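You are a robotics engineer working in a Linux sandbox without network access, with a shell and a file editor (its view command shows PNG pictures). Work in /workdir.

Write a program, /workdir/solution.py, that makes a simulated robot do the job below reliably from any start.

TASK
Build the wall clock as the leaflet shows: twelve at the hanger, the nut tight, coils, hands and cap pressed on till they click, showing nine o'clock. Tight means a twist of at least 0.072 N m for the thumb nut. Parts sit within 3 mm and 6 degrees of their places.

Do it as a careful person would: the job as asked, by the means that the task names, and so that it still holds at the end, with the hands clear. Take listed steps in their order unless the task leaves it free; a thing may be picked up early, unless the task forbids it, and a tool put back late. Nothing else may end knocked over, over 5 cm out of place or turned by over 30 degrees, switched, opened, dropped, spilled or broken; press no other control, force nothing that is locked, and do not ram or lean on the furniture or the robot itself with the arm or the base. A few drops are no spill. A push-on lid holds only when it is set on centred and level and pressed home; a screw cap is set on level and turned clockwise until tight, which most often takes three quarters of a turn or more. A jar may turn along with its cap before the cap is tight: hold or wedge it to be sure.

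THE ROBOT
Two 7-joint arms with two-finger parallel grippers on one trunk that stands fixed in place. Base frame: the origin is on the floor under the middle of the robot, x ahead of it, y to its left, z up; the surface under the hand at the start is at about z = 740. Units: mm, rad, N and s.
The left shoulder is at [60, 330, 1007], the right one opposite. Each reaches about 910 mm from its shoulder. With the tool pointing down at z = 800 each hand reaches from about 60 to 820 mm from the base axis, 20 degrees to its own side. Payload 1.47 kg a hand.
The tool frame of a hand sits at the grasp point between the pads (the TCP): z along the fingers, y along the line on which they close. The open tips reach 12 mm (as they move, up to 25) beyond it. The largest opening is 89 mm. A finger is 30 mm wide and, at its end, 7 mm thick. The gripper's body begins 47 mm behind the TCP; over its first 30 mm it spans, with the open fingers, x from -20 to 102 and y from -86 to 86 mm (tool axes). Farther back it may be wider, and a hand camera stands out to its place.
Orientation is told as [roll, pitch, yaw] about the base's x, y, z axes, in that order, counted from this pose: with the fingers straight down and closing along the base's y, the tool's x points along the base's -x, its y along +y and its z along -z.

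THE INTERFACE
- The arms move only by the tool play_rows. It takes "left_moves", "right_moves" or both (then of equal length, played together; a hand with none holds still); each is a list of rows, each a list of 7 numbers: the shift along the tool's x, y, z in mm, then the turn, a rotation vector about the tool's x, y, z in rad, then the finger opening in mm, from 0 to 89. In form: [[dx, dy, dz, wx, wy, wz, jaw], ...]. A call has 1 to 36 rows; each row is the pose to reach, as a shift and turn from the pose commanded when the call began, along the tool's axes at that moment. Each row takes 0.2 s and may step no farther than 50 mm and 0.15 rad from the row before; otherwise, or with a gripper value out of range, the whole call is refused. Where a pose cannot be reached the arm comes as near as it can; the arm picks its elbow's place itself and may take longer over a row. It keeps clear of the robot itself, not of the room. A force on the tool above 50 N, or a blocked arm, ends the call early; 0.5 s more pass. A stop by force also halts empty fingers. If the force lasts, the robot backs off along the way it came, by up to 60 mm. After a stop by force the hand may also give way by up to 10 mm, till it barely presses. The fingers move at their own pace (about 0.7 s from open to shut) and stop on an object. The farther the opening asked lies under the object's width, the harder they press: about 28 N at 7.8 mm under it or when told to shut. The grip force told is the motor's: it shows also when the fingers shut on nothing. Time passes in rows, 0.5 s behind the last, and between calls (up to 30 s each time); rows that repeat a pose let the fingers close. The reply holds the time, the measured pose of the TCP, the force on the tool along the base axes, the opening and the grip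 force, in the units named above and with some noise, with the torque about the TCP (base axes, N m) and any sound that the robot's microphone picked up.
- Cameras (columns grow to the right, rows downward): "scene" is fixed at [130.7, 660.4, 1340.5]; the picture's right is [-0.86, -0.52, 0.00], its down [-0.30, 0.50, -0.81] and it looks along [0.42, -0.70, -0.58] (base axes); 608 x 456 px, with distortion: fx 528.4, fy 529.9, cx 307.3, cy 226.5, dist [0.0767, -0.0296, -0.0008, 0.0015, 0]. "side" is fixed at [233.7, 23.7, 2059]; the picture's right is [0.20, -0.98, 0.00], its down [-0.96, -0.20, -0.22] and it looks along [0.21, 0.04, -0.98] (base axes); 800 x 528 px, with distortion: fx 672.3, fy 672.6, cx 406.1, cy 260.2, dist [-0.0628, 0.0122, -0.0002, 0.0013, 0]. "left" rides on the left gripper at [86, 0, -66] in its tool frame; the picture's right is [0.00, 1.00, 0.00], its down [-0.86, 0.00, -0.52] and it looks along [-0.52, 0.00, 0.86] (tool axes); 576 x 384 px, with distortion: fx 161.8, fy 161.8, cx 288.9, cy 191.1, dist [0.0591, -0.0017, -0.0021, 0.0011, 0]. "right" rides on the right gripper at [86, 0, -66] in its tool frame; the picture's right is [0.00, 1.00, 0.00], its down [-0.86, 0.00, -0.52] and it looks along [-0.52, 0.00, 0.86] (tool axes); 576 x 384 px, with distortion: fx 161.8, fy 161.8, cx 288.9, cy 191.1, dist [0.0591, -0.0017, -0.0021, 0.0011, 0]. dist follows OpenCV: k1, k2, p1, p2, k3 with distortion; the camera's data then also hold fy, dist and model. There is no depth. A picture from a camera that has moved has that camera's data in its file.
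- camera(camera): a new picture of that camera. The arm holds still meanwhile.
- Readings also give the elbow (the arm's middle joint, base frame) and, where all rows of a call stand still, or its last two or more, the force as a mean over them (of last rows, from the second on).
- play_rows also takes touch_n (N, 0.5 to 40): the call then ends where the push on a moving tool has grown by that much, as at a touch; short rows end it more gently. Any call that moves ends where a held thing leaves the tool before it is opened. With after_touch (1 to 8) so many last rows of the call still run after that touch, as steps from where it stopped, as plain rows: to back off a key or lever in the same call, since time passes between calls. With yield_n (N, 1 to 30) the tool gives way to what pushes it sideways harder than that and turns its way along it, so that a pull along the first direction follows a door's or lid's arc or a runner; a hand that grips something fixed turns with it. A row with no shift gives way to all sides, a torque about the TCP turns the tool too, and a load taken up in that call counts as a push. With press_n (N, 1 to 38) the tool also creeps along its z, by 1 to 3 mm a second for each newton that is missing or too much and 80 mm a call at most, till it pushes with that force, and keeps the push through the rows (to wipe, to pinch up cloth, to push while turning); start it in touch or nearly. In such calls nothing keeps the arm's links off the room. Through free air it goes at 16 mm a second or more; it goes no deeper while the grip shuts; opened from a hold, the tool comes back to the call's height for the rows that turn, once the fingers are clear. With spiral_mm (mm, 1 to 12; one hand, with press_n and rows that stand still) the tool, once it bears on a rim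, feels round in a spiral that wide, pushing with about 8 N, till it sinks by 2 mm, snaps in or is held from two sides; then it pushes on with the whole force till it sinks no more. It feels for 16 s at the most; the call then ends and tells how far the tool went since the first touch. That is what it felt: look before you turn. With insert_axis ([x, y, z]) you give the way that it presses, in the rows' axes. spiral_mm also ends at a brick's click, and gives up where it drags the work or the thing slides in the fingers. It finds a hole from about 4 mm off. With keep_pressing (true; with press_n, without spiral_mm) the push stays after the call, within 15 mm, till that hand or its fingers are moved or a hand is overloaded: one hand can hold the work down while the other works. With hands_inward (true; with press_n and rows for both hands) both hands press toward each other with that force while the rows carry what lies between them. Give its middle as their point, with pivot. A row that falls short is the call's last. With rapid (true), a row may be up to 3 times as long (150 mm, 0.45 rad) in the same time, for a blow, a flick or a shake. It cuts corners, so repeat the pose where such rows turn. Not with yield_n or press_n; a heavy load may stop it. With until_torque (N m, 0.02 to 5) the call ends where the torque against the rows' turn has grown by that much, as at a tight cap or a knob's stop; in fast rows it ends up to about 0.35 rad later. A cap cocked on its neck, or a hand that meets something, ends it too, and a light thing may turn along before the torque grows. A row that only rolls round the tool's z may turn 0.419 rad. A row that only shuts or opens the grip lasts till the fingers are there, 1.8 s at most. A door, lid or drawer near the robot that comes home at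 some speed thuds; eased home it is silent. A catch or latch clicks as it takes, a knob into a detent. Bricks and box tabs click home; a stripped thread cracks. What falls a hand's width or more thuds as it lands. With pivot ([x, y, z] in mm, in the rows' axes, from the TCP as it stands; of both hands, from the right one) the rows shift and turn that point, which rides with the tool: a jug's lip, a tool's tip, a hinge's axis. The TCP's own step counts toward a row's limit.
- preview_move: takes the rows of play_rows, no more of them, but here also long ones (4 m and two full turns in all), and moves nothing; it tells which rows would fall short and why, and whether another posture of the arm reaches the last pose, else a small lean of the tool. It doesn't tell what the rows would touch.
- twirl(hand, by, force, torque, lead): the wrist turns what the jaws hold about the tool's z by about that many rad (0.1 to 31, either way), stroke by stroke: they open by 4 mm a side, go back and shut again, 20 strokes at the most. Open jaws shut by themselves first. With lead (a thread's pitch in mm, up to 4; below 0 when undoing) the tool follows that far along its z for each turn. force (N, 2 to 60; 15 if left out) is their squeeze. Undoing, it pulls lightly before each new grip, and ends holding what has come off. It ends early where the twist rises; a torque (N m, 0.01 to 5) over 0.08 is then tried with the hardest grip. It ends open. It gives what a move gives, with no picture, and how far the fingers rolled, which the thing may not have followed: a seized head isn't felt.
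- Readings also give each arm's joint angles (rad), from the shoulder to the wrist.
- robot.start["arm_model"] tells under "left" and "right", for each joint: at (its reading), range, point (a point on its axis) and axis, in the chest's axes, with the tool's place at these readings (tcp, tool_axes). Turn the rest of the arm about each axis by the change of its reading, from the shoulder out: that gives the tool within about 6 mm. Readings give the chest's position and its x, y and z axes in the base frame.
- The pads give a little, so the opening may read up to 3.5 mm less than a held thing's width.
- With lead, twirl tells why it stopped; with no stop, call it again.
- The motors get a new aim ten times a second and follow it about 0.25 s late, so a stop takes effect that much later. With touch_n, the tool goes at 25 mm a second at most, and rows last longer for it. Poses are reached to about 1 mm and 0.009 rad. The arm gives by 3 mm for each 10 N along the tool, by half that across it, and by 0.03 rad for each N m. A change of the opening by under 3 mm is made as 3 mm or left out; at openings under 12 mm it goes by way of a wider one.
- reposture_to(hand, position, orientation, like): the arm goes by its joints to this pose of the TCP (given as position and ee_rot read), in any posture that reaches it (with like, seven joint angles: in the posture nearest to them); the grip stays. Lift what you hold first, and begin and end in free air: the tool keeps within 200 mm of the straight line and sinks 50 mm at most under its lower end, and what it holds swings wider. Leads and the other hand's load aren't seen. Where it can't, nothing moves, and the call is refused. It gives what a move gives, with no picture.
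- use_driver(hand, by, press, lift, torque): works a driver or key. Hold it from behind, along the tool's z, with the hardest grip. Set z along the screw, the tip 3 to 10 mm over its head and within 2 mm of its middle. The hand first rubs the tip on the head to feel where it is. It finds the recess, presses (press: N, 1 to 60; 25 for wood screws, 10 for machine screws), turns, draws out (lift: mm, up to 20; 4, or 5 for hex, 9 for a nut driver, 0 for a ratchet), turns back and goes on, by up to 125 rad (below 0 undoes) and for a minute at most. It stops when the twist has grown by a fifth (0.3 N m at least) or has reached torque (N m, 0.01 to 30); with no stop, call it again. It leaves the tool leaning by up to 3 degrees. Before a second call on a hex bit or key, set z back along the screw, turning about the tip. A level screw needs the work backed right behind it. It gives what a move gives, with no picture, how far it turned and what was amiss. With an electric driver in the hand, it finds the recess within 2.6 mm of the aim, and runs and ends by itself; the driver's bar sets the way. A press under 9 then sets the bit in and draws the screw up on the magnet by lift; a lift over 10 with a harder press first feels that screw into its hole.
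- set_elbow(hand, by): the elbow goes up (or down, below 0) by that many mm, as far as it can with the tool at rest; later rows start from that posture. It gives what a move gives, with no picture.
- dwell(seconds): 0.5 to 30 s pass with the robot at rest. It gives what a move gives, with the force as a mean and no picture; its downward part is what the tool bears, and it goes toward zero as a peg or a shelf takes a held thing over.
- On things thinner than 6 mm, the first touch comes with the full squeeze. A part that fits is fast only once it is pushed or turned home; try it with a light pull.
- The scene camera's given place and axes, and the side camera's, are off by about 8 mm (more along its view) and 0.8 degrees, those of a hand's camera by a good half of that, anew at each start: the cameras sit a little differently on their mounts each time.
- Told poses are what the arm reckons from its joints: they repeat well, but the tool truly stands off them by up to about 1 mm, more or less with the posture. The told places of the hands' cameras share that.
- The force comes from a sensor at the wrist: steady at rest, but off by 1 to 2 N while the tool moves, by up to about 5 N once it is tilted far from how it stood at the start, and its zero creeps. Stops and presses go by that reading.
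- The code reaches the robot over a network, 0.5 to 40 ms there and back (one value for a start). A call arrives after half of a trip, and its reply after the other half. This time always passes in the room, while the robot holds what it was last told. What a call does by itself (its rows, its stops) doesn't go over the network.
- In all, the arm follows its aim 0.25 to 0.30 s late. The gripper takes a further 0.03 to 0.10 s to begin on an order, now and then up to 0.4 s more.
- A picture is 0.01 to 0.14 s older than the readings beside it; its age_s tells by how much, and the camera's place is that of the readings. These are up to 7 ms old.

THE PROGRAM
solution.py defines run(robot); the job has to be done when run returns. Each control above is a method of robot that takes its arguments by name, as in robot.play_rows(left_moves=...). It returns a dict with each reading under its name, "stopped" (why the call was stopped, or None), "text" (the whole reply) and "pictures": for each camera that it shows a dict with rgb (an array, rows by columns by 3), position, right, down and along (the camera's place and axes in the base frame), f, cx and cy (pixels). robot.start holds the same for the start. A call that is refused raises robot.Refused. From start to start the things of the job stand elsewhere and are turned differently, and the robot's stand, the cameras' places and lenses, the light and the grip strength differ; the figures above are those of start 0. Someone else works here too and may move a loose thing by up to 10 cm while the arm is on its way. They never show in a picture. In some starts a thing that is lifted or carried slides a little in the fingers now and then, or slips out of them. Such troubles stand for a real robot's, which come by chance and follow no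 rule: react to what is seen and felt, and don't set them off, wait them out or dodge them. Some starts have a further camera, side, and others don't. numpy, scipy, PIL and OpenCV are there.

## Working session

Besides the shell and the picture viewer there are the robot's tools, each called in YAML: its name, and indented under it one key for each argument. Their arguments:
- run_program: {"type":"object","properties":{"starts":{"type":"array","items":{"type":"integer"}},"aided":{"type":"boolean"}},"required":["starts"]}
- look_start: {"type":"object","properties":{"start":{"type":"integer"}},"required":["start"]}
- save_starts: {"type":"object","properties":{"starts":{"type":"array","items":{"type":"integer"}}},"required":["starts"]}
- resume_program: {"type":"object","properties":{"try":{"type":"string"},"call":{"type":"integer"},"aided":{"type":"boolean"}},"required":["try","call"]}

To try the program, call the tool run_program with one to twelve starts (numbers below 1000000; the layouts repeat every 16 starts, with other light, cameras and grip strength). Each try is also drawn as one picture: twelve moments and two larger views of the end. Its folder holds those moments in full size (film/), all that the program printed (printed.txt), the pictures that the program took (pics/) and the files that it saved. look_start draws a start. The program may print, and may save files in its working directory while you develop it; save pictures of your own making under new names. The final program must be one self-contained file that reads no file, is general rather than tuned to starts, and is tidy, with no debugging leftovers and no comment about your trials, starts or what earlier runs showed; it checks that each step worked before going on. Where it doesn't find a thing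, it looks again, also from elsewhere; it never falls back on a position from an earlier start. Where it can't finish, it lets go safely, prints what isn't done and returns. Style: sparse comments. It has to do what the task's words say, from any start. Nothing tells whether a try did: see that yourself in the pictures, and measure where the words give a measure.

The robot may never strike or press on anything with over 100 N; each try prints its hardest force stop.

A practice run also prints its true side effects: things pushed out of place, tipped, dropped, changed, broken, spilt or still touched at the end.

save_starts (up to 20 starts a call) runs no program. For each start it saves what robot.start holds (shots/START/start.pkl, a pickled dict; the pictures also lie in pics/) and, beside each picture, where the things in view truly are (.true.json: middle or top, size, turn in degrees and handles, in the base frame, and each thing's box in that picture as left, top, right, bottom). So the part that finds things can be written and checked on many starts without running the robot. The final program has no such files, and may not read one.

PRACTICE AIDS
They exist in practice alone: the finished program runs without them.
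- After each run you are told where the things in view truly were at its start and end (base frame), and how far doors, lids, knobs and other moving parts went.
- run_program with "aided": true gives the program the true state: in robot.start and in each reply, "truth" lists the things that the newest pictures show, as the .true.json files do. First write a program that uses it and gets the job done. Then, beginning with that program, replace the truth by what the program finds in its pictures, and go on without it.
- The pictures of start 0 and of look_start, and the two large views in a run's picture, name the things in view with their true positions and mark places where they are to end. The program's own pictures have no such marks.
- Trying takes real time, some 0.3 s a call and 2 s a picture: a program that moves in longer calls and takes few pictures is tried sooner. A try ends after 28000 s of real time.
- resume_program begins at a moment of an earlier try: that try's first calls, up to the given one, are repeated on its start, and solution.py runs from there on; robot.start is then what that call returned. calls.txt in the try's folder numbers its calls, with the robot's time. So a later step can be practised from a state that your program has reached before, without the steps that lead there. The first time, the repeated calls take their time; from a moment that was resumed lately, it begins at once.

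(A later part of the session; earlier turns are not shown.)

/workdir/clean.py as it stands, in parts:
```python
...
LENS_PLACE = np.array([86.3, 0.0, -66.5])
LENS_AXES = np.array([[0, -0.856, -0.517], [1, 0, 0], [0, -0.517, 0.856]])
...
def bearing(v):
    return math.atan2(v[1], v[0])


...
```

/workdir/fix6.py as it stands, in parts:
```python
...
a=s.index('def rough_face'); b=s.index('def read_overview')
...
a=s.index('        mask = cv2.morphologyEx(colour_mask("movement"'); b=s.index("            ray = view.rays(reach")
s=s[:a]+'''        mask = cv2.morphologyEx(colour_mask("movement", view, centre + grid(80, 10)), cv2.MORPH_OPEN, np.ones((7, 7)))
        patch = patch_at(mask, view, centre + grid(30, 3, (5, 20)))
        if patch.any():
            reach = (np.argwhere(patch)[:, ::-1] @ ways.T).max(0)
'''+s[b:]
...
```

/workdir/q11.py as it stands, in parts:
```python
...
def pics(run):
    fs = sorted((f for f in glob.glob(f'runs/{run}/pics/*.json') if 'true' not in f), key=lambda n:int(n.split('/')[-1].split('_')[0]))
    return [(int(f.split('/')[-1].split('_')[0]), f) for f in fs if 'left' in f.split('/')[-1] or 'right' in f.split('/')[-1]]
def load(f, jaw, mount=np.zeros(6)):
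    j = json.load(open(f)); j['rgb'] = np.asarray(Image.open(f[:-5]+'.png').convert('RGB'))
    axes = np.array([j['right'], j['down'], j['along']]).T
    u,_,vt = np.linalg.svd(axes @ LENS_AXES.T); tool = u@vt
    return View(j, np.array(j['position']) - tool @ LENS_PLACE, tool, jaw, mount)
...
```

run_program:
  starts: [9000,9001,9002,9003,9004,9005,9006,9007,9008,9009,9010,9011]

```text
start 9000: the program ran to its end; ended at 2214 s after 885 calls; force stops 0; side effects: none; picture: runs/066_start9000/film.png
truly, at the start (base frame, mm): clock movement middle [733.0, 7.0, 776.0], turned 12.0 degrees; pink clock face middle [643.0, 335.0, 768.0], turned -140.0 degrees; hour coil middle [514.0, 9.0, 760.0], turned -94.0 degrees; hour coil middle [548.0, -71.0, 760.0], turned 31.0 degrees; hour coil middle [593.0, 15.0, 760.0], turned -90.0 degrees; hour coil middle [593.0, -45.0, 760.0], turned -90.0 degrees; thumb nut middle [593.0, -105.0, 756.0], turned -90.0 degrees; hour hand middle [631.0, -29.0, 755.0], turned 94.0 degrees; minute hand middle [738.0, -104.0, 755.0], turned -60.0 degrees; pearl cap middle [599.0, -179.0, 746.0], turned -72.0 degrees; clock case middle [621.0, 140.0, 769.0], turned -90.0 degrees; green work board middle [643.0, 140.0, 757.0], turned -90.0 degrees; clock leaflet middle [929.0, 154.0, 873.0], turned -90.0 degrees
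truly, at the end (base frame, mm): clock movement middle [597.0, 22.0, 791.0], turned -106.0 degrees; pink clock face middle [605.0, 20.0, 789.0], turned -107.0 degrees; hour coil middle [662.0, 2.0, 797.0], turned -84.0 degrees; hour coil middle [588.0, -39.0, 790.0], turned -37.0 degrees; hour coil middle [622.0, 76.0, 800.0], turned 5.0 degrees; hour coil middle [548.0, 36.0, 793.0], turned 73.0 degrees; thumb nut middle [605.0, 19.0, 791.0], turned -89.0 degrees; hour hand middle [608.0, 31.0, 800.0], turned -108.0 degrees; minute hand middle [623.0, 12.0, 808.0], turned -108.0 degrees; pearl cap middle [542.0, -5.0, 788.0], turned 33.0 degrees
Once more, as the cap has slid in the fingers
Once more, as the cap slipped in the fingers
Once more, as the face isn't where it was seen
Once more, as the grip missed the cap
Once more, as the cap has slid in the fingers
Once more, as the face isn't where it was seen
Once more, as something is in the way of the fingers at the cap
Once more, as the face isn't where it was seen
Once more, as the face isn't where it was seen
Once more, as the face isn't where it was seen
Once more, as the face isn't where it was seen
Stopped, as it went wrong too often. Not done: cap

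start 9001: the program ran to its end; ended at 1414 s after 561 calls; force stops 0; side effects: none; picture: runs/066_start9001/film.png
truly, at the start (base frame, mm): clock movement middle [680.0, -79.0, 776.0], turned 113.0 degrees; pink clock face middle [593.0, 285.0, 768.0], turned -140.0 degrees; hour coil middle [436.0, -15.0, 748.0], turned -81.0 degrees; hour coil middle [390.0, -83.0, 748.0], turned -65.0 degrees; hour coil middle [506.0, -17.0, 760.0], turned -4.0 degrees; hour coil middle [543.0, -95.0, 760.0], turned -90.0 degrees; thumb nut middle [523.0, -160.0, 756.0], turned 123.0 degrees; hour hand middle [610.0, -73.0, 755.0], turned -98.0 degrees; minute hand middle [633.0, -153.0, 755.0], turned -84.0 degrees; pearl cap middle [331.0, -87.0, 746.0], turned -83.0 degrees; clock case middle [571.0, 90.0, 769.0], turned -90.0 degrees; green work board middle [593.0, 90.0, 757.0], turned -90.0 degrees
truly, at the end (base frame, mm): clock movement middle [549.0, 91.0, 785.0], turned -91.0 degrees; pink clock face middle [557.0, 91.0, 782.0], turned -90.0 degrees; hour coil middle [617.0, 90.0, 788.0], turned -68.0 degrees; hour coil middle [557.0, 31.0, 788.0], turned -113.0 degrees; hour coil middle [558.0, 151.0, 788.0], turned 171.0 degrees; hour coil middle [497.0, 91.0, 788.0], turned 132.0 degrees; thumb nut middle [557.0, 91.0, 784.0], turned 126.0 degrees; hour hand middle [557.0, 104.0, 793.0], turned -90.0 degrees; minute hand middle [577.0, 92.0, 801.0], turned -88.0 degrees; pearl cap middle [557.0, 91.0, 810.0], turned -55.0 degrees
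The clock is built.

start 9002: the program ran to its end; ended at 1479 s after 582 calls; force stops 0; side effects: none; picture: runs/066_start9002/film.png
truly, at the start (base frame, mm): clock movement middle [763.0, 160.0, 776.0], turned 24.0 degrees; pink clock face middle [643.0, 335.0, 768.0], turned -140.0 degrees; hour coil middle [483.0, -9.0, 748.0], turned 17.0 degrees; hour coil middle [520.0, -52.0, 760.0], turned 154.0 degrees; hour coil middle [593.0, 15.0, 760.0], turned -90.0 degrees; hour coil middle [564.0, -40.0, 760.0], turned 110.0 degrees; thumb nut middle [548.0, -137.0, 756.0], turned -118.0 degrees; hour hand middle [656.0, -41.0, 755.0], turned -41.0 degrees; minute hand middle [686.0, -126.0, 755.0], turned -96.0 degrees; pearl cap middle [356.0, -45.0, 746.0], turned -52.0 degrees; clock case middle [621.0, 140.0, 769.0], turned -90.0 degrees; green work board middle [643.0, 140.0, 757.0], turned -90.0 degrees
truly, at the end (base frame, mm): clock movement middle [599.0, 142.0, 785.0], turned -91.0 degrees; pink clock face middle [606.0, 141.0, 782.0], turned -91.0 degrees; hour coil middle [547.0, 142.0, 788.0], turned -158.0 degrees; hour coil middle [667.0, 140.0, 788.0], turned -159.0 degrees; hour coil middle [608.0, 201.0, 788.0], turned 15.0 degrees; hour coil middle [606.0, 81.0, 788.0], turned 52.0 degrees; thumb nut middle [607.0, 142.0, 784.0], turned -105.0 degrees; hour hand middle [607.0, 154.0, 793.0], turned -90.0 degrees; minute hand middle [627.0, 141.0, 801.0], turned -92.0 degrees; pearl cap middle [607.0, 142.0, 810.0], turned -23.0 degrees
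Once more, as the hour hand has slid in the fingers
The clock is built.

start 9003: the program ran to its end; ended at 1545 s after 596 calls; force stops 1, the hardest at 50 N; side effects: none; picture: runs/066_start9003/film.png
truly, at the start (base frame, mm): clock movement middle [754.0, -119.0, 776.0], turned 29.0 degrees; pink clock face middle [643.0, 235.0, 768.0], turned -140.0 degrees; hour coil middle [473.0, -2.0, 748.0], turned -100.0 degrees; hour coil middle [541.0, -106.0, 760.0], turned -50.0 degrees; hour coil middle [593.0, -85.0, 760.0], turned -90.0 degrees; hour coil middle [593.0, -145.0, 760.0], turned -90.0 degrees; thumb nut middle [561.0, -216.0, 756.0], turned 151.0 degrees; hour hand middle [655.0, -127.0, 755.0], turned 68.0 degrees; minute hand middle [617.0, -190.0, 755.0], turned 110.0 degrees; pearl cap middle [470.0, -195.0, 746.0], turned 88.0 degrees; clock case middle [621.0, 40.0, 769.0], turned -90.0 degrees; green work board middle [643.0, 40.0, 757.0], turned -90.0 degrees
truly, at the end (base frame, mm): clock movement middle [599.0, 42.0, 785.0], turned -90.0 degrees; pink clock face middle [607.0, 42.0, 782.0], turned -90.0 degrees; hour coil middle [607.0, -18.0, 788.0], turned 156.0 degrees; hour coil middle [608.0, 102.0, 788.0], turned 66.0 degrees; hour coil middle [667.0, 41.0, 788.0], turned -46.0 degrees; hour coil middle [547.0, 42.0, 788.0], turned 133.0 degrees; thumb nut middle [607.0, 42.0, 784.0], turned 63.0 degrees; hour hand middle [607.0, 55.0, 793.0], turned -93.0 degrees; minute hand middle [627.0, 42.0, 801.0], turned -90.0 degrees; pearl cap middle [607.0, 42.0, 810.0], turned -81.0 degrees
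The clock is built.

start 9004: the program ran to its end; ended at 1549 s after 596 calls; force stops 0; side effects: none; picture: runs/066_start9004/film.png
truly, at the start (base frame, mm): clock movement middle [775.0, 119.0, 776.0], turned -2.0 degrees; pink clock face middle [643.0, 285.0, 768.0], turned -140.0 degrees; hour coil middle [509.0, -17.0, 760.0], turned -67.0 degrees; hour coil middle [504.0, -93.0, 760.0], turned -172.0 degrees; hour coil middle [574.0, -15.0, 760.0], turned -100.0 degrees; hour coil middle [593.0, -95.0, 760.0], turned -90.0 degrees; thumb nut middle [576.0, -183.0, 756.0], turned -27.0 degrees; hour hand middle [638.0, -103.0, 755.0], turned 77.0 degrees; minute hand middle [752.0, -169.0, 755.0], turned -6.0 degrees; pearl cap middle [554.0, -148.0, 758.0], turned 115.0 degrees; clock case middle [621.0, 90.0, 769.0], turned -90.0 degrees; green work board middle [643.0, 90.0, 757.0], turned -90.0 degrees
truly, at the end (base frame, mm): clock movement middle [598.0, 91.0, 785.0], turned -91.0 degrees; pink clock face middle [606.0, 91.0, 782.0], turned -90.0 degrees; hour coil middle [666.0, 90.0, 788.0], turned -23.0 degrees; hour coil middle [546.0, 91.0, 788.0], turned 57.0 degrees; hour coil middle [606.0, 31.0, 788.0], turned 142.0 degrees; hour coil middle [607.0, 151.0, 788.0], turned 45.0 degrees; thumb nut middle [606.0, 91.0, 784.0], turned -90.0 degrees; hour hand middle [606.0, 104.0, 793.0], turned -89.0 degrees; minute hand middle [626.0, 91.0, 800.0], turned -90.0 degrees; pearl cap middle [606.0, 91.0, 810.0], turned 80.0 degrees
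The clock is built.

start 9005: the program ran to its end; ended at 1429 s after 580 calls; force stops 0; side effects: none; picture: runs/066_start9005/film.png
truly, at the start (base frame, mm): clock movement middle [719.0, 104.0, 776.0], turned -16.0 degrees; pink clock face middle [593.0, 335.0, 768.0], turned -140.0 degrees; hour coil middle [395.0, 30.0, 748.0], turned 113.0 degrees; hour coil middle [440.0, -67.0, 753.0], turned -89.0 degrees; hour coil middle [543.0, 15.0, 760.0], turned -90.0 degrees; hour coil middle [543.0, -45.0, 760.0], turned -90.0 degrees; thumb nut middle [543.0, -105.0, 756.0], turned -90.0 degrees; hour hand middle [588.0, -7.0, 755.0], turned -135.0 degrees; minute hand middle [663.0, -96.0, 755.0], turned -159.0 degrees; pearl cap middle [476.0, -154.0, 746.0], turned -106.0 degrees; clock case middle [571.0, 140.0, 769.0], turned -90.0 degrees; green work board middle [593.0, 140.0, 757.0], turned -90.0 degrees
truly, at the end (base frame, mm): clock movement middle [548.0, 142.0, 785.0], turned -91.0 degrees; pink clock face middle [556.0, 142.0, 782.0], turned -91.0 degrees; hour coil middle [556.0, 81.0, 788.0], turned 67.0 degrees; hour coil middle [617.0, 140.0, 788.0], turned 121.0 degrees; hour coil middle [558.0, 201.0, 788.0], turned 36.0 degrees; hour coil middle [497.0, 142.0, 788.0], turned 141.0 degrees; thumb nut middle [556.0, 142.0, 784.0], turned -78.0 degrees; hour hand middle [557.0, 154.0, 793.0], turned -92.0 degrees; minute hand middle [576.0, 141.0, 801.0], turned -92.0 degrees; pearl cap middle [556.0, 142.0, 810.0], turned 142.0 degrees; clock case middle [570.0, 141.0, 769.0], turned -91.0 degrees
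Once more, as the face slipped in the fingers
Once more, as the minute hand slipped in the fingers
The clock is built.

start 9006: the program ran to its end; ended at 1525 s after 598 calls; force stops 0; side effects: none; picture: runs/066_start9006/film.png
truly, at the start (base frame, mm): clock movement middle [772.0, -14.0, 776.0], turned -9.0 degrees; pink clock face middle [643.0, 335.0, 768.0], turned -140.0 degrees; hour coil middle [538.0, 15.0, 760.0], turned -90.0 degrees; hour coil middle [552.0, -33.0, 760.0], turned 8.0 degrees; hour coil middle [593.0, 15.0, 760.0], turned -90.0 degrees; hour coil middle [593.0, -45.0, 760.0], turned -90.0 degrees; thumb nut middle [577.0, -85.0, 756.0], turned -77.0 degrees; hour hand middle [711.0, -50.0, 755.0], turned 70.0 degrees; minute hand middle [669.0, -148.0, 752.0], turned 26.0 degrees; pearl cap middle [490.0, -112.0, 746.0], turned -67.0 degrees; clock case middle [621.0, 140.0, 769.0], turned -90.0 degrees; green work board middle [643.0, 140.0, 757.0], turned -90.0 degrees
truly, at the end (base frame, mm): clock movement middle [599.0, 142.0, 785.0], turned -92.0 degrees; pink clock face middle [607.0, 142.0, 782.0], turned -91.0 degrees; hour coil middle [667.0, 140.0, 788.0], turned -68.0 degrees; hour coil middle [606.0, 82.0, 788.0], turned -80.0 degrees; hour coil middle [608.0, 201.0, 788.0], turned 22.0 degrees; hour coil middle [547.0, 143.0, 788.0], turned -114.0 degrees; thumb nut middle [607.0, 142.0, 784.0], turned -68.0 degrees; hour hand middle [607.0, 154.0, 793.0], turned -90.0 degrees; minute hand middle [627.0, 142.0, 801.0], turned -90.0 degrees; pearl cap middle [607.0, 142.0, 810.0], turned 178.0 degrees
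Once more, as the hour hand slipped in the fingers
The clock is built.

start 9007: the program ran to its end; ended at 1290 s after 498 calls; force stops 0; side effects: none; picture: runs/066_start9007/film.png
truly, at the start (base frame, mm): clock movement middle [656.0, -66.0, 776.0], turned 106.0 degrees; pink clock face middle [593.0, 335.0, 768.0], turned -140.0 degrees; hour coil middle [488.0, 15.0, 760.0], turned -90.0 degrees; hour coil middle [458.0, -27.0, 760.0], turned 101.0 degrees; hour coil middle [543.0, 15.0, 760.0], turned -90.0 degrees; hour coil middle [513.0, -45.0, 760.0], turned -120.0 degrees; thumb nut middle [543.0, -105.0, 756.0], turned -90.0 degrees; hour hand middle [587.0, -31.0, 755.0], turned -48.0 degrees; minute hand middle [665.0, -147.0, 745.0], turned -98.0 degrees; pearl cap middle [465.0, -81.0, 758.0], turned -56.0 degrees; clock case middle [571.0, 140.0, 769.0], turned -90.0 degrees; green work board middle [593.0, 140.0, 757.0], turned -90.0 degrees
truly, at the end (base frame, mm): clock movement middle [551.0, 141.0, 785.0], turned -91.0 degrees; pink clock face middle [559.0, 140.0, 782.0], turned -90.0 degrees; hour coil middle [559.0, 200.0, 788.0], turned 66.0 degrees; hour coil middle [499.0, 140.0, 788.0], turned -10.0 degrees; hour coil middle [619.0, 140.0, 788.0], turned -69.0 degrees; hour coil middle [559.0, 80.0, 788.0], turned -157.0 degrees; thumb nut middle [559.0, 141.0, 784.0], turned -74.0 degrees; hour hand middle [559.0, 153.0, 793.0], turned -91.0 degrees; minute hand middle [579.0, 141.0, 801.0], turned -90.0 degrees; pearl cap middle [559.0, 141.0, 810.0], turned -18.0 degrees; clock case middle [572.0, 140.0, 769.0], turned -90.0 degrees
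The clock is built.

start 9008: the program ran to its end; ended at 1551 s after 609 calls; force stops 0; side effects: none; picture: runs/066_start9008/film.png
truly, at the start (base frame, mm): clock movement middle [706.0, -112.0, 776.0], turned 91.0 degrees; pink clock face middle [593.0, 285.0, 768.0], turned -140.0 degrees; hour coil middle [438.0, 20.0, 748.0], turned -64.0 degrees; hour coil middle [426.0, -100.0, 747.0], turned -155.0 degrees; hour coil middle [543.0, -35.0, 760.0], turned -90.0 degrees; hour coil middle [543.0, -95.0, 760.0], turned -90.0 degrees; thumb nut middle [519.0, -138.0, 756.0], turned 101.0 degrees; hour hand middle [610.0, -72.0, 755.0], turned -98.0 degrees; minute hand middle [638.0, -193.0, 755.0], turned -141.0 degrees; pearl cap middle [361.0, -47.0, 746.0], turned -148.0 degrees; clock case middle [571.0, 90.0, 769.0], turned -90.0 degrees; green work board middle [593.0, 90.0, 757.0], turned -90.0 degrees
truly, at the end (base frame, mm): clock movement middle [550.0, 91.0, 785.0], turned -90.0 degrees; pink clock face middle [557.0, 91.0, 782.0], turned -90.0 degrees; hour coil middle [558.0, 151.0, 788.0], turned 20.0 degrees; hour coil middle [558.0, 31.0, 788.0], turned 38.0 degrees; hour coil middle [618.0, 90.0, 788.0], turned -60.0 degrees; hour coil middle [498.0, 91.0, 788.0], turned 135.0 degrees; thumb nut middle [558.0, 91.0, 784.0], turned 101.0 degrees; hour hand middle [558.0, 103.0, 793.0], turned -89.0 degrees; minute hand middle [578.0, 91.0, 801.0], turned -90.0 degrees; pearl cap middle [558.0, 91.0, 810.0], turned -139.0 degrees
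The clock is built.

start 9009: the program ran to its end; ended at 1393 s after 551 calls; force stops 0; side effects: none; picture: runs/066_start9009/film.png
truly, at the start (base frame, mm): clock movement middle [664.0, -41.0, 776.0], turned -80.0 degrees; pink clock face middle [593.0, 335.0, 768.0], turned -140.0 degrees; hour coil middle [431.0, 25.0, 748.0], turned 21.0 degrees; hour coil middle [407.0, -21.0, 748.0], turned -117.0 degrees; hour coil middle [535.0, 25.0, 760.0], turned -141.0 degrees; hour coil middle [543.0, -45.0, 760.0], turned -90.0 degrees; thumb nut middle [504.0, -164.0, 744.0], turned -23.0 degrees; hour hand middle [587.0, -19.0, 755.0], turned 127.0 degrees; minute hand middle [674.0, -149.0, 751.0], turned -51.0 degrees; pearl cap middle [455.0, -81.0, 758.0], turned 63.0 degrees; clock case middle [571.0, 140.0, 769.0], turned -90.0 degrees; green work board middle [593.0, 140.0, 757.0], turned -90.0 degrees
truly, at the end (base frame, mm): clock movement middle [549.0, 141.0, 785.0], turned -91.0 degrees; pink clock face middle [557.0, 141.0, 782.0], turned -90.0 degrees; hour coil middle [497.0, 141.0, 788.0], turned -150.0 degrees; hour coil middle [557.0, 80.0, 788.0], turned -158.0 degrees; hour coil middle [617.0, 140.0, 788.0], turned -120.0 degrees; hour coil middle [557.0, 200.0, 788.0], turned 67.0 degrees; thumb nut middle [557.0, 141.0, 784.0], turned -116.0 degrees; hour hand middle [557.0, 153.0, 793.0], turned -90.0 degrees; minute hand middle [577.0, 140.0, 801.0], turned -91.0 degrees; pearl cap middle [557.0, 141.0, 810.0], turned 92.0 degrees; clock case middle [570.0, 140.0, 769.0], turned -90.0 degrees
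Once more, as the nut slipped in the fingers
Once more, as the minute hand slipped in the fingers
The clock is built.

start 9010: the program ran to its end; ended at 1741 s after 671 calls; force stops 0; side effects: none; picture: runs/066_start9010/film.png
truly, at the start (base frame, mm): clock movement middle [707.0, -38.0, 776.0], turned 69.0 degrees; pink clock face middle [593.0, 285.0, 768.0], turned -140.0 degrees; hour coil middle [488.0, -35.0, 760.0], turned -90.0 degrees; hour coil middle [458.0, -90.0, 760.0], turned 149.0 degrees; hour coil middle [543.0, -35.0, 760.0], turned -90.0 degrees; hour coil middle [543.0, -95.0, 760.0], turned -90.0 degrees; thumb nut middle [543.0, -155.0, 756.0], turned -90.0 degrees; hour hand middle [669.0, -134.0, 755.0], turned 19.0 degrees; minute hand middle [587.0, -193.0, 754.0], turned -15.0 degrees; pearl cap middle [441.0, -169.0, 746.0], turned 109.0 degrees; clock case middle [571.0, 90.0, 769.0], turned -90.0 degrees; green work board middle [593.0, 90.0, 757.0], turned -90.0 degrees
truly, at the end (base frame, mm): clock movement middle [548.0, 90.0, 785.0], turned -91.0 degrees; pink clock face middle [555.0, 90.0, 782.0], turned -90.0 degrees; hour coil middle [556.0, 150.0, 788.0], turned 45.0 degrees; hour coil middle [616.0, 90.0, 788.0], turned -158.0 degrees; hour coil middle [496.0, 90.0, 788.0], turned 112.0 degrees; hour coil middle [556.0, 30.0, 788.0], turned -134.0 degrees; thumb nut middle [556.0, 90.0, 784.0], turned -87.0 degrees; hour hand middle [555.0, 103.0, 793.0], turned -89.0 degrees; minute hand middle [576.0, 89.0, 801.0], turned -92.0 degrees; pearl cap middle [556.0, 90.0, 810.0], turned 80.0 degrees
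The clock is built.

start 9011: the program ran to its end; ended at 1764 s after 676 calls; force stops 0; side effects: none; picture: runs/066_start9011/film.png
truly, at the start (base frame, mm): clock movement middle [817.0, 176.0, 776.0], turned -86.0 degrees; pink clock face middle [693.0, 335.0, 768.0], turned -140.0 degrees; hour coil middle [525.0, 58.0, 748.0], turned 79.0 degrees; hour coil middle [532.0, -9.0, 747.0], turned -73.0 degrees; hour coil middle [632.0, 11.0, 760.0], turned -135.0 degrees; hour coil middle [643.0, -45.0, 760.0], turned -90.0 degrees; thumb nut middle [643.0, -105.0, 756.0], turned -90.0 degrees; hour hand middle [697.0, -7.0, 755.0], turned -92.0 degrees; minute hand middle [741.0, -123.0, 755.0], turned -68.0 degrees; pearl cap middle [427.0, -25.0, 746.0], turned 21.0 degrees; clock case middle [671.0, 140.0, 769.0], turned -90.0 degrees; green work board middle [693.0, 140.0, 757.0], turned -90.0 degrees
truly, at the end (base frame, mm): clock movement middle [648.0, 141.0, 785.0], turned -91.0 degrees; pink clock face middle [655.0, 141.0, 782.0], turned -90.0 degrees; hour coil middle [716.0, 140.0, 788.0], turned 113.0 degrees; hour coil middle [656.0, 81.0, 788.0], turned 23.0 degrees; hour coil middle [657.0, 201.0, 788.0], turned -8.0 degrees; hour coil middle [596.0, 141.0, 788.0], turned 136.0 degrees; thumb nut middle [656.0, 140.0, 784.0], turned 158.0 degrees; hour hand middle [656.0, 153.0, 793.0], turned -90.0 degrees; minute hand middle [676.0, 140.0, 801.0], turned -90.0 degrees; pearl cap middle [656.0, 140.0, 810.0], turned 52.0 degrees
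Once more, as the minute hand has slid in the fingers
Once more, as the minute hand has slid in the fingers
Once more, as the minute hand has slid in the fingers
The clock is built.
```

View /workdir/runs/066_start9000/film.png

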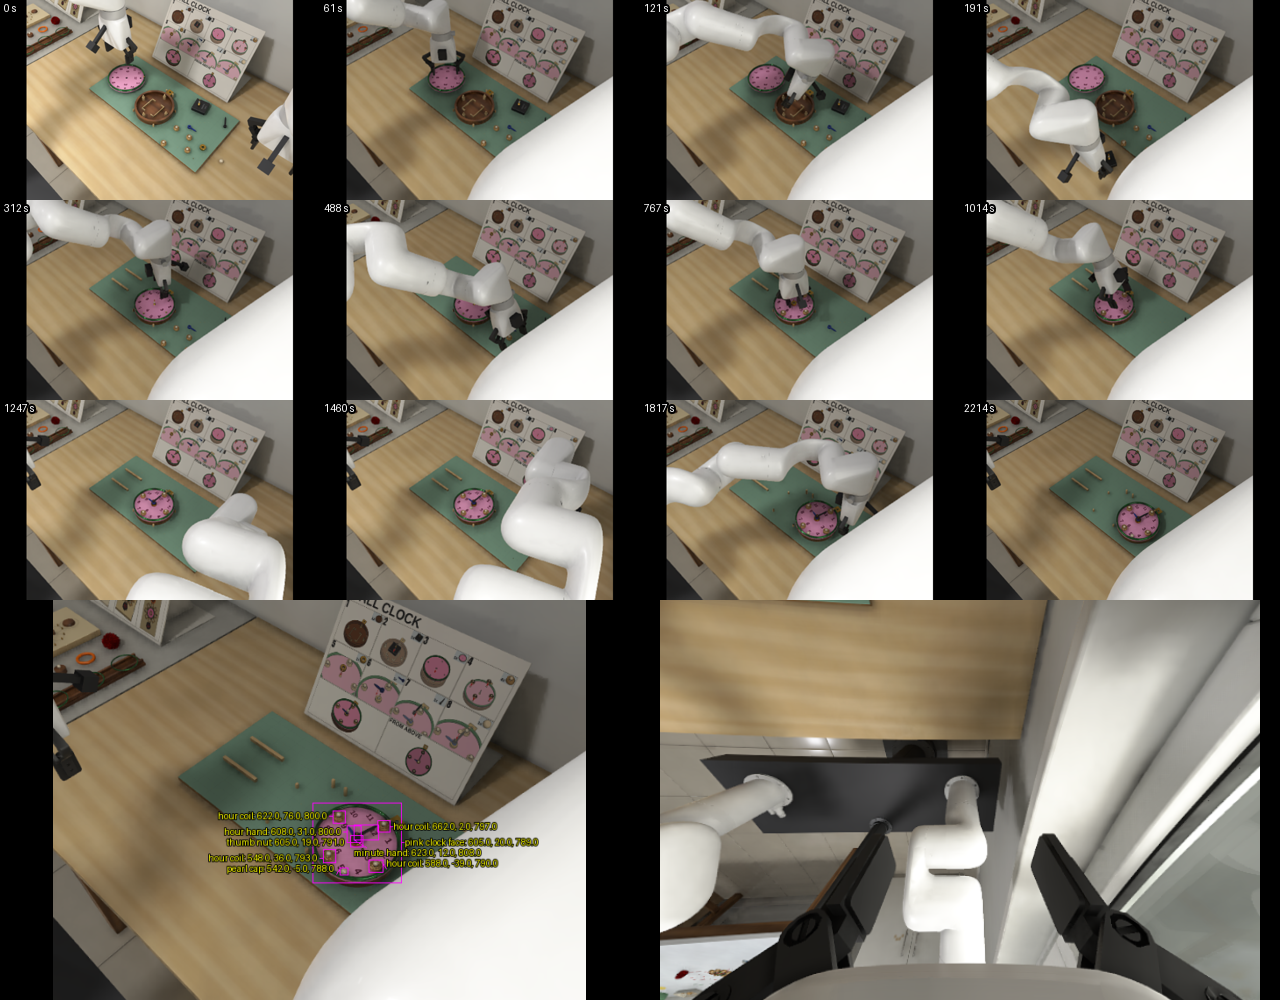

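```bash
cd /workdir && cat > seq2.py <<'E'
import sys
from q11 import *
run, lo, hi = sys.argv[1], int(sys.argv[2]), int(sys.argv[3])
calls=[l.split() for l in open(f'runs/{run}/calls.txt')]
cams=[c for c in calls if c[-1]=='camera']
ps=[(n,f) for n,f in pics(run) if n>0]
last=0
for c,(n,f) in zip(cams,ps):
    k=int(c[0])
    if lo<=k<=hi:
        j=json.load(open(f)); axes=np.array([j['right'],j['down'],j['along']]).T
        u,_,vt=np.linalg.svd(axes@LENS_AXES.T); tool=u@vt; tcp=np.array(j['position'])-tool@LENS_PLACE
        between=''.join(x[-1][0] for x in calls[last:k-1])
        print(f'c{k} p{n}{f.split("_")[-1][0]} {between} ({tcp[0]:.0f},{tcp[1]:.0f},{tcp[2]:.0f}) az{np.degrees(bearing(tool[:,0])):.0f} t{np.degrees(np.arccos(-tool[2,2])):.0f}')
    last=k
E
python3 seq2.py 066_start9000 520 885 | paste -sd'|' | cut -c1-6000
```

```text
c523 p579l ppppp (607,141,843) az-15 t0|c532 p589l pppppppp (630,159,845) az-139 t25|c534 p591l p (582,149,845) az-19 t25|c536 p593l p (614,113,845) az101 t25|c538 p595l p (551,2,789) az102 t0|c540 p597l p (540,9,789) az12 t0|c542 p599l p (548,20,789) az-78 t0|c544 p601l p (580,-10,803) az177 t25|c547 p604l pp (620,150,886) az70 t0|c549 p606l p (410,40,886) az70 t0|c551 p608l p (411,-160,885) az70 t0|c553 p610l p (679,26,885) az40 t0|c557 p614r prp (485,-104,886) az-80 t0|c561 p618r prp (624,26,885) az-80 t0|c563 p621r p (664,-104,886) az-80 t0|c567 p625l prp (619,122,831) az129 t25|c569 p627l p (558,122,831) az25 t25|c573 p631l prp (572,159,832) az-65 t25|c575 p633l p (609,145,832) az-156 t25|c577 p635l p (621,144,832) az-132 t25|c579 p637l p (557,132,831) az4 t25|c581 p639l p (576,98,831) az108 t25|c583 p641l p (589,136,835) az20 t15|c593 p652l ppppppppp (614,112,844) az101 t25|c595 p654l p (581,150,845) az-19 t25|c597 p656l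 p (629,159,845) az-139 t25|c599 p658l p (579,260,976) az0 t35|c601 p660l p (579,20,976) az-0 t35|c603 p662l p (609,0,844) az91 t25|c607 p666l prp (600,32,830) az-29 t0|c609 p668l p (633,43,845) az-149 t25|c611 p670l p (582,19,831) az-168 t25|c613 p672l p (522,32,832) az-63 t25|c615 p674l p (526,7,832) az12 t25|c617 p676l p (560,-14,831) az102 t25|c619 p678l p (555,-20,832) az110 t25|c621 p680l p (518,10,832) az-9 t25|c623 p682l p (564,27,831) az-130 t25|c625 p685l p (543,4,839) az-135 t15|c633 p693l ppppprp (629,44,845) az-149 t25|c635 p695l p (580,43,845) az-29 t25|c637 p697l p (605,1,844) az91 t25|c641 p701l prp (608,27,855) az-30 t0|c647 p707l ppppp (608,28,843) az-30 t0|c656 p716l pppppppp (609,-1,845) az91 t25|c658 p718l p (590,38,849) az-29 t12|c660 p720l p (632,42,845) az-149 t25|c662 p722l p (579,260,976) az-0 t35|c664 p724l p (579,20,976) az-0 t35|c666 p726l p (610,-1,845) az91 t25|c670 p731l prp (601,32,830) az-29 t0|c672 p733l p (633,41,844) az-149 t25|c674 p735l p (722,253,803) az-144 t25|c676 p737l p (662,239,803) az-38 t25|c678 p739l p (696,199,803) az52 t25|c680 p741l p (715,213,803) az127 t25|c682 p743l p (620,150,885) az70 t0|c684 p745l p (409,40,885) az70 t0|c686 p747l p (410,-160,885) az70 t0|c688 p749l p (678,25,886) az40 t0|c692 p753r prp (483,-105,886) az-80 t0|c696 p757r prp (623,25,886) az-80 t0|c698 p759r p (663,-105,886) az-80 t0|c702 p763l prp (637,-68,789) az101 t0|c704 p765l p (643,-58,829) az11 t15|c706 p767l p (641,-85,804) az-79 t0|c710 p772l prp (620,-62,823) az-169 t12|c712 p774l p (627,-69,823) az-130 t12|c714 p776l p (602,-51,816) az-10 t0|c716 p778l p (619,-71,788) az95 t0|c718 p780l p (535,18,831) az90 t25|c720 p782l p (528,41,831) az15 t25|c722 p784l p (547,75,831) az-74 t25|c724 p786l p (582,56,831) az-165 t25|c726 p788l p (540,92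,832) az-110 t25|c728 p790l p (522,30,831) az10 t25|c730 p792l p (584,45,831) az130 t25|c732 p794l p (597,-55,831) az101 t25|c734 p796l p (563,-33,832) az11 t25|c736 p798l p (586,1,832) az-79 t25|c738 p800l p (620,-50,831) az176 t25|c740 p802l p (611,-14,831) az-131 t25|c742 p804l p (572,-31,837) az-10 t12|c744 p806l p (603,-61,831) az110 t25|c747 p810l pp (578,-30,835) az165 t15|c753 p816l ppprp (638,44,844) az-149 t25|c755 p818l p (595,39,850) az-29 t12|c757 p820l p (615,1,845) az92 t25|c761 p824l prp (579,260,976) az-0 t35|c763 p826l p (579,20,976) az0 t35|c765 p828l p (609,-1,844) az91 t25|c767 p830l p (601,32,830) az-29 t0|c769 p832l p (633,42,844) az-149 t25|c773 p836l prp (608,27,855) az-30 t0|c779 p842l ppppp (608,26,843) az-30 t0|c795 p858l ppppppppppppppp (634,42,845) az-149 t25|c797 p861l p (591,37,849) az-29 t12|c799 p863l p (610,-2,844) az91 t25|c801 p865l p (579,260,975) az0 t35|c805 p869l prp (579,20,976) az0 t35|c807 p871l p (608,-5,844) az91 t25|c809 p873l p (600,27,830) az-29 t0|c813 p877l prp (633,38,845) az-149 t25|c815 p879l p (607,22,855) az-30 t0|c821 p885l ppppp (607,23,842) az-29 t0|c837 p901l ppppppppppppppp (633,38,845) az-149 t25|c839 p903l p (590,33,849) az-29 t12|c841 p905l p (608,-5,845) az91 t25|c843 p907l p (579,259,976) az0 t35|c845 p909l p (578,20,976) az0 t35|c847 p911l p (607,-9,845) az90 t25|c849 p914l p (599,24,830) az-29 t0|c851 p916l p (632,34,844) az-149 t25|c853 p918l p (607,19,855) az-30 t0|c859 p924l ppppp (607,19,843) az-29 t0|c875 p940l ppppppppppppppp (608,-10,844) az90 t25|c877 p942l p (589,29,850) az-30 t12|c879 p944l p (631,33,844) az-150 t25|c881 p946l p (580,260,976) az-0 t35|c883 p948l p (579,20,976) az0 t35
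```

```bash
cd /workdir && cat > sheet.py <<'E'
import sys, glob, cv2, numpy as np
run=sys.argv[1]; ims=[]
for n in sys.argv[2:]:
    f=[f for f in glob.glob(f'runs/{run}/pics/*.png') if int(f.split('/')[-1].split('_')[0])==int(n)][0]
    im=cv2.resize(cv2.imread(f),(480,320),interpolation=cv2.INTER_AREA); cv2.putText(im,n,(5,20),0,.7,(0,255,255),2); ims.append(im)
while len(ims)%3: ims.append(ims[0]*0)
cv2.imwrite('v/a.png',np.vstack([np.hstack(ims[i:i+3]) for i in range(0,len(ims),3)]))
E
python3 sheet.py 066_start9000 579 589 604 625 637 641 652 656 660; sed -n 583,594p runs/066_start9000/calls.txt | paste -sd'|'; sed -n 160,178p p7_job.py; sed -n '/^def plan_feeling/,/^def plan_rolling/p' p6_bench.py
```

```text
583 1516.7 s camera|584 1519.5 s play_rows|585 1521.1 s play_rows|586 1522.3 s play_rows|587 1523.4 s play_rows|588 1528.7 s play_rows|589 1530.2 s play_rows|590 1531.4 s play_rows|591 1532.8 s play_rows|592 1538.2 s play_rows|593 1538.2 s camera|594 1543.2 s play_rows
        return None

    def feel_cap(self, poses):
        """A cap that lies aslant looks much like an upright one, but stands higher."""
        plan = plan_feeling(self.bench, self.arms, poses[0])
        if not plan:
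            return poses[0]
        arm, places, axes = plan
        self.go(arm, places[0] + 20 * UP, axes, 4)
        heights = []
        for place, low in zip(places, (6, -3)):
            arm.move(place + 20 * UP, step=10)
            heights.append(low + arm.lower(place + low * UP, 9, 2.5, 0.3))
            arm.move(place + 20 * UP, step=6)
        height = heights[0] - heights[1]
        if not 8.5 < height < 15:
            raise Trouble("the cap isn't felt where it was seen")
        return next(pose for pose in poses if (pose.tilt < LEVEL) == (height < 11.25))

def plan_feeling(bench, arms, cap):
    """The arm, and the poses in which its shut finger tips would touch the ground under the cap and beside it."""
    level = bench.level_at(cap.middle)
    under = vec(*cap.middle[:2], level + tip_depth(4))
    for arm, turn, side in itertools.product(arms, (0, 45, -45, 90, -90, 135, -135), (1, -1)):
        axes = tool_axes(bearing(under - arm.shoulder) + rad(turn))
        beside = under + 26 * side * axes[:, 1]
        if (bench.level_at(beside + grid(12, 6)) == level).all() and all(
                bench.hand_fits(p, axes, 4, 4, 2, cap) and bench.arm_fits(arm, p, axes)
                for p in (under + 10 * UP, beside + 1.5 * UP)):
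            return arm, (under, beside), axes
    return None


def plan_rolling(bench, arms, body):
```

View /workdir/v/a.png

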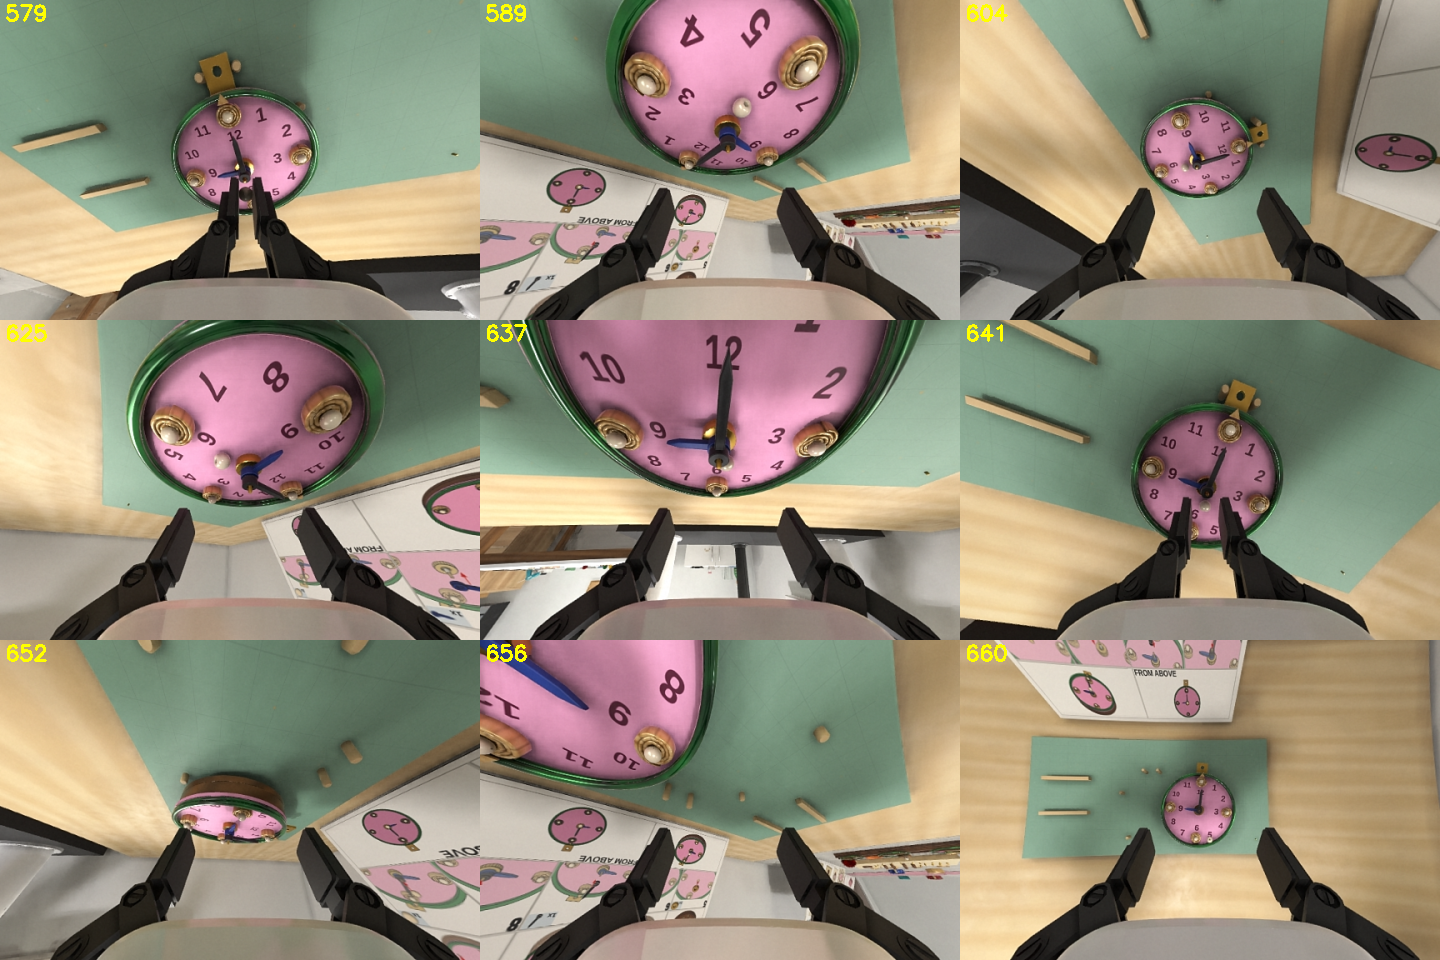

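```bash
cd /workdir && cp solution.py bak_final/solution_066.py && cat > probe_truth.py <<'E'
import numpy as np
from PIL import Image
def run(robot):
    s = robot.start
    print(s["text"][:600])
    r = robot.dwell(seconds=1.0)
    print(r["left_force"], r["left_gripper_width"], r["left_gripper_force"])
    r = robot.camera(camera="left")
    r = robot.camera(camera="scene")
E
cp probe_truth.py solution.py; sed -n 14,84p p6_bench.py; sed -n 1,166p p4_arm.py | sed -n '/^class Arm/,$p'
```

```text
@lru_cache(64)
def hand_points(jaw, closed, spare):
    """Points on the gripper in its tool frame, and the room that each needs."""
    half, tip = jaw / 2, tip_depth(closed)
    blocks = [((-15, 15), (half, half + 7 + spare), (tip - 11, tip), 5, 1.0),
              ((-15, 15), (half, half + 14), (tip - 40, tip - 13), 10, 2 + spare / 2),
              ((-18, 18), (half, half + 25), (-47, tip - 40), 15, 6),
              ((-20, 20), (0, 86), (-77, -47), 15, 8),
              ((35, 102), (0, 30), (-85, -47), 17, 8),
              ((0, 0), (0, 0), (-250, -100), 38, 50)]
    rows = []
    for *spans, gap, need in blocks:
        ticks = [np.linspace(low, high, 1 + math.ceil((high - low) / gap)) for low, high in spans]
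        rows += [(x, side * y, z, need) for x in ticks[0] for y in ticks[1] for z in ticks[2] for side in (1, -1)]
    rows = np.array(rows)
    return rows[:, :3], rows[:, 3]


class Bench:
    """What is known to stand on the table."""

    def __init__(self):
        self.board = self.case = self.face = self.movement = None
        self.movement_in = self.face_on = False
        self.spots, self.snags = [], []

    def level_at(self, points):
        on_board = self.board.distance(points * vec(1, 1, 0) + (BOARD_TOP - 6) * UP) < 0
        inside = FACE_SEAT + 4 if self.face_on else CASE_FLOOR
        return np.where(apart(points, self.case.p) < 78, BOARD_TOP + inside, np.where(on_board, BOARD_TOP, TABLE))

    def surroundings(self):
        board = self.board
        leaflet = Body("leaflet", board.world(vec(182, 0, -12)), board.axes @ spin([0, rad(28), 0]), BACKDROP)
        return [Body("stands", board.p, board.axes, STANDS + SIDE_WALL), leaflet]

    def big_things(self):
        return [thing for thing in (self.case, self.face, self.movement) if thing]

    def screens(self, place):
        """What may hide a part at this place from a camera."""
        return [self.board] + [thing for thing in (self.case, self.face) if apart(thing.p, place) < 130]

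    def peaks(self):
        return np.vstack([np.zeros((0, 3))] + [thing.skin() for thing in self.big_things()])

    def other_spots(self, body):
        return [spot for spot in self.spots if not body or body.distance(spot.p + np.outer((4, 16, 28), UP)).min() > 7]

    def support(self, points, things=None):
        """The distance from each point to the table, the board and what is fixed there, and to these things."""
        room = points[:, 2] - TABLE
        for body in (self.board, *self.surroundings()):
            room = np.minimum(room, body.distance(points))
        for body in (self.case, self.face) if things is None else things:
            near = np.linalg.norm(points - body.p, axis=-1) < (80 if body.kind == "spot" else 170)
            if near.any():
                room[near] = np.minimum(room[near], body.distance(points[near]))
        return room

    def room(self, points, without=None):
        parts = [spot for spot in self.other_spots(without) if min(spot.unlike.values()) < 2.4]
        return self.support(points, [thing for thing in self.big_things() if thing is not without] + parts)

    def hand_fits(self, p, axes, jaw, closed, spare, without=None, margin=0.0):
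        if any(np.linalg.norm(p - place) < 5 and abs(axes[:, 1] @ closing) > 0.8 for place, closing in self.snags):
            return False
        points, needs = hand_points(jaw, closed, spare)
        points, needs = p + points @ axes.T, needs + margin
        return bool((points[:, 2] - self.level_at(points) >= needs).all()
                    and (self.room(points, without) >= needs).all())
class Arm:
    def __init__(self, robot, side):
        self.robot, self.side = robot, side
        self.chain = Chain(robot.start, side)
        self.shoulder = self.chain.points[0]
        self.mount, self.finger_views, self.balked = np.zeros(6), [], []
        self.jaw, self.held, self.held_width, self.fastened = 89.0, None, 0.0, False
        self.read(robot.start)

    def listen(self, text):
        """A part snaps as it goes home and pops as it comes off again."""
        home, off = max(text.rfind("snap"), text.rfind("rose to the torque")), text.rfind("pop")
        if home != off:
            self.fastened = home > off

    def read(self, reply, path=None):
        """Takes in a reply. Rows count from the commanded pose, so that is tracked beside the reached one."""
        self.stopped, text = reply.get("stopped"), reply.get("text", "")
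        self.listen(text)
        self.p = np.array(reply[self.side + "_position"], float)
        self.axes = Rotation.from_euler("xyz", reply[self.side + "_ee_rot"]).as_matrix() @ DOWN
        self.width = reply[self.side + "_gripper_width"]
        self.q = np.array(reply[self.side + "_joint angles"], float)
        aim = None
        if path and "out of reach" not in text and "now the measured" not in text:
            aim = path[-1]
            if self.stopped:
                fine = [pose for a, b in zip(path, path[1:]) for pose in straight(a, b, 0.25)]
                aim = min(fine, key=lambda pose: np.linalg.norm(pose[0] - self.p))
        if aim is None or np.linalg.norm(aim[0] - self.p) > 2.5:
            self.aim, self.aim_axes, self.doubt = self.p, self.axes, 1.0
        elif np.linalg.norm(aim[0] - path[0][0]) > 0.3 or len(path) == 1:
            share = self.doubt / (self.doubt + 1)
            self.aim = aim[0] + share * (self.p - aim[0])
            self.aim_axes = spin(share * spin_of(self.axes @ aim[1].T)) @ aim[1]
            self.doubt = share + 0.03
        else:
            self.aim, self.aim_axes = aim
        if self.held and (self.width < self.held_width - 2.5 or "left the tool" in text):
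            raise Trouble(f"the {NAMES[self.held.kind]} slipped in the fingers")
        return text

    def play(self, poses, jaw=None, **options):
        self.jaw = self.jaw if jaw is None else float(np.clip(jaw, 0, 89))
        rows = [[*map(float, self.aim_axes.T @ (p - self.aim)), *map(float, spin_of(self.aim_axes.T @ axes)), self.jaw]
                for p, axes in poses]
        path = None if "press_n" in options else [(self.aim, self.aim_axes)] + poses
        self.read(self.robot.play_rows(**{self.side + "_moves": rows}, **options), path)

    def follow(self, poses, jaw=None, **options):
        while poses:
            turns = [np.linalg.norm(spin_of(self.aim_axes.T @ axes)) for _, axes in poses[:36]]
            count = next((k for k, turn in enumerate(turns) if turn > 2.8), len(turns))
            self.play(poses[:count], jaw, **options)
            if self.stopped or count == len(poses):
                return
            poses = straight((self.aim, self.aim_axes), poses[count]) + poses[count + 1:]

    def move(self, p=None, axes=None, jaw=None, step=40.0, hold=0, **options):
        goal = (self.aim if p is None else p, self.aim_axes if axes is None else axes)
        self.follow(straight((self.aim, self.aim_axes), goal, step) + [goal] * hold, jaw, **options)

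    def lower(self, p, slow=8.0, touch=4.0, step=1.2):
        """Goes straight to p, the last stretch slowly, unless something is touched; tells how far short it ended."""
        start, way = (self.aim, self.aim_axes), p - self.aim
        near = (p - way * min(1, slow / (np.linalg.norm(way) + 1e-9)), self.aim_axes)
        self.follow(straight(start, near, 4.5) + straight(near, (p, self.aim_axes), step), touch_n=touch)
        return self.p[2] - p[2]

    def press(self, force):
        """Pushes down and eases off in steps, aiming a little toward the shoulder as the loaded arm stretches out."""
        way = self.aim_axes.T @ unit(0.36 * unit((self.shoulder - self.p) * vec(1, 1, 0)) - UP)
        for push in (force, 9.0, 2.0):
            self.move(hold=5, press_n=push, insert_axis=way.tolist())

    def grip(self, jaw):
        self.move(jaw=jaw, hold=2)

    def shut_on(self, part):
        """The round cap is held gently, as fingers that drive on would shoot it away if it slid."""
        self.grip(0)
        if part.kind == "cap" and self.width > 9:
            self.grip(self.width - 1.4)

    @property
    def carried(self):
        return self.held.riding(self.p, self.axes)

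    def perch(self, p, axes, height):
        """A reachable pose above the given one, drawn toward the shoulder where need be."""
        inward = unit((self.shoulder - p) * vec(1, 1, 0))
        for back in (0, 10, 20, 40, 70, 110, -30, -60):
            high = vec(p[0], p[1], max(p[2], height)) + back * inward
            q = self.chain.posture(high, axes)
            if q is not None:
                return high, q
        return vec(p[0], p[1], max(p[2], height)), self.q

    def travel(self, p, axes, peaks, jaw=None):
        """Up, over by the joints so that the wrist never turns through its stop, and down; a load is kept low."""
        slant = math.acos(np.clip(-max(axes[2, 2], self.axes[2, 2]), -1, 1))
        spread, floor, hang, step = math.inf, SHAFT_TOP, 36.0, 40.0
        if self.held:
            skin = self.held.skin()
            extent = np.linalg.norm(skin[:, :2], axis=1).max()
            floor, step = LOOSE_TOP, 20.0
            hang = max(25, skin[:, 2].max()) + 8 + extent * (0.15 + math.sin(slant))
            spread = 55 + extent if slant < rad(20) else spread

        def level(place):
            return peaks[apart(peaks, place) < spread, 2].max(initial=floor) + hang + 25 * (slant > rad(36))

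        first, q0 = self.perch(self.aim, self.aim_axes, level(self.aim))
        last, q1 = self.perch(p, axes, level(p))
        if abs(self.q[2]) > 0.45 or np.abs(self.q - q0)[[0, 4, 6]].max() > 0.9:
            self.move(first, step=20)
            with contextlib.suppress(self.robot.Refused):
                self.reposture(first + 50 * UP, self.aim_axes, q0)
            first = self.aim
        poses = straight((self.aim, self.aim_axes), (first, self.aim_axes), 20)
        count = max(np.abs(q1 - q0).max() / 0.4, np.linalg.norm(last - first) / (step - 2))
        for share in np.linspace(0, 1, 2 + int(count))[1:-1]:
            points, _, tool = self.chain.forward(q0 + share * (q1 - q0))
            poses += straight(poses[-1], (vec(*points[7, :2], max(points[7, 2], level(points[7]))), tool), step)
        poses += straight(poses[-1], (last, axes), step) + [(last, axes)]
        self.follow(poses + straight(poses[-1], (p, axes), 20) + [(p, axes)] * 2, jaw)
        if not self.stopped and 2.5 < np.linalg.norm(self.p - p) < 25:
            self.move(p, axes, step=10, touch_n=6.0)
        if np.linalg.norm(self.p - p) > 25:
            self.balked.append(q1)
        if np.linalg.norm(self.p - p) > 4:
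            raise Trouble(f"the {self.side} arm stopped short")

    def reposture(self, p, axes, q):
        angles = Rotation.from_matrix(axes @ DOWN).as_euler("xyz")
        reply = self.robot.reposture_to(hand=self.side, position=p.tolist(), orientation=angles.tolist(),
                                        like=q.tolist())
        self.doubt = 0.2
        self.read(reply, [(p, axes)])

    def fold(self):
        pose = PARKED[self.side], tool_axes(0)
        self.reposture(*pose, self.chain.posture(*pose))

    def look(self):
        reply = self.robot.camera(camera=self.side)
        self.listen(reply.get("text", ""))
        return View(reply["pictures"][self.side], self.p, self.axes, self.width, self.mount)
```

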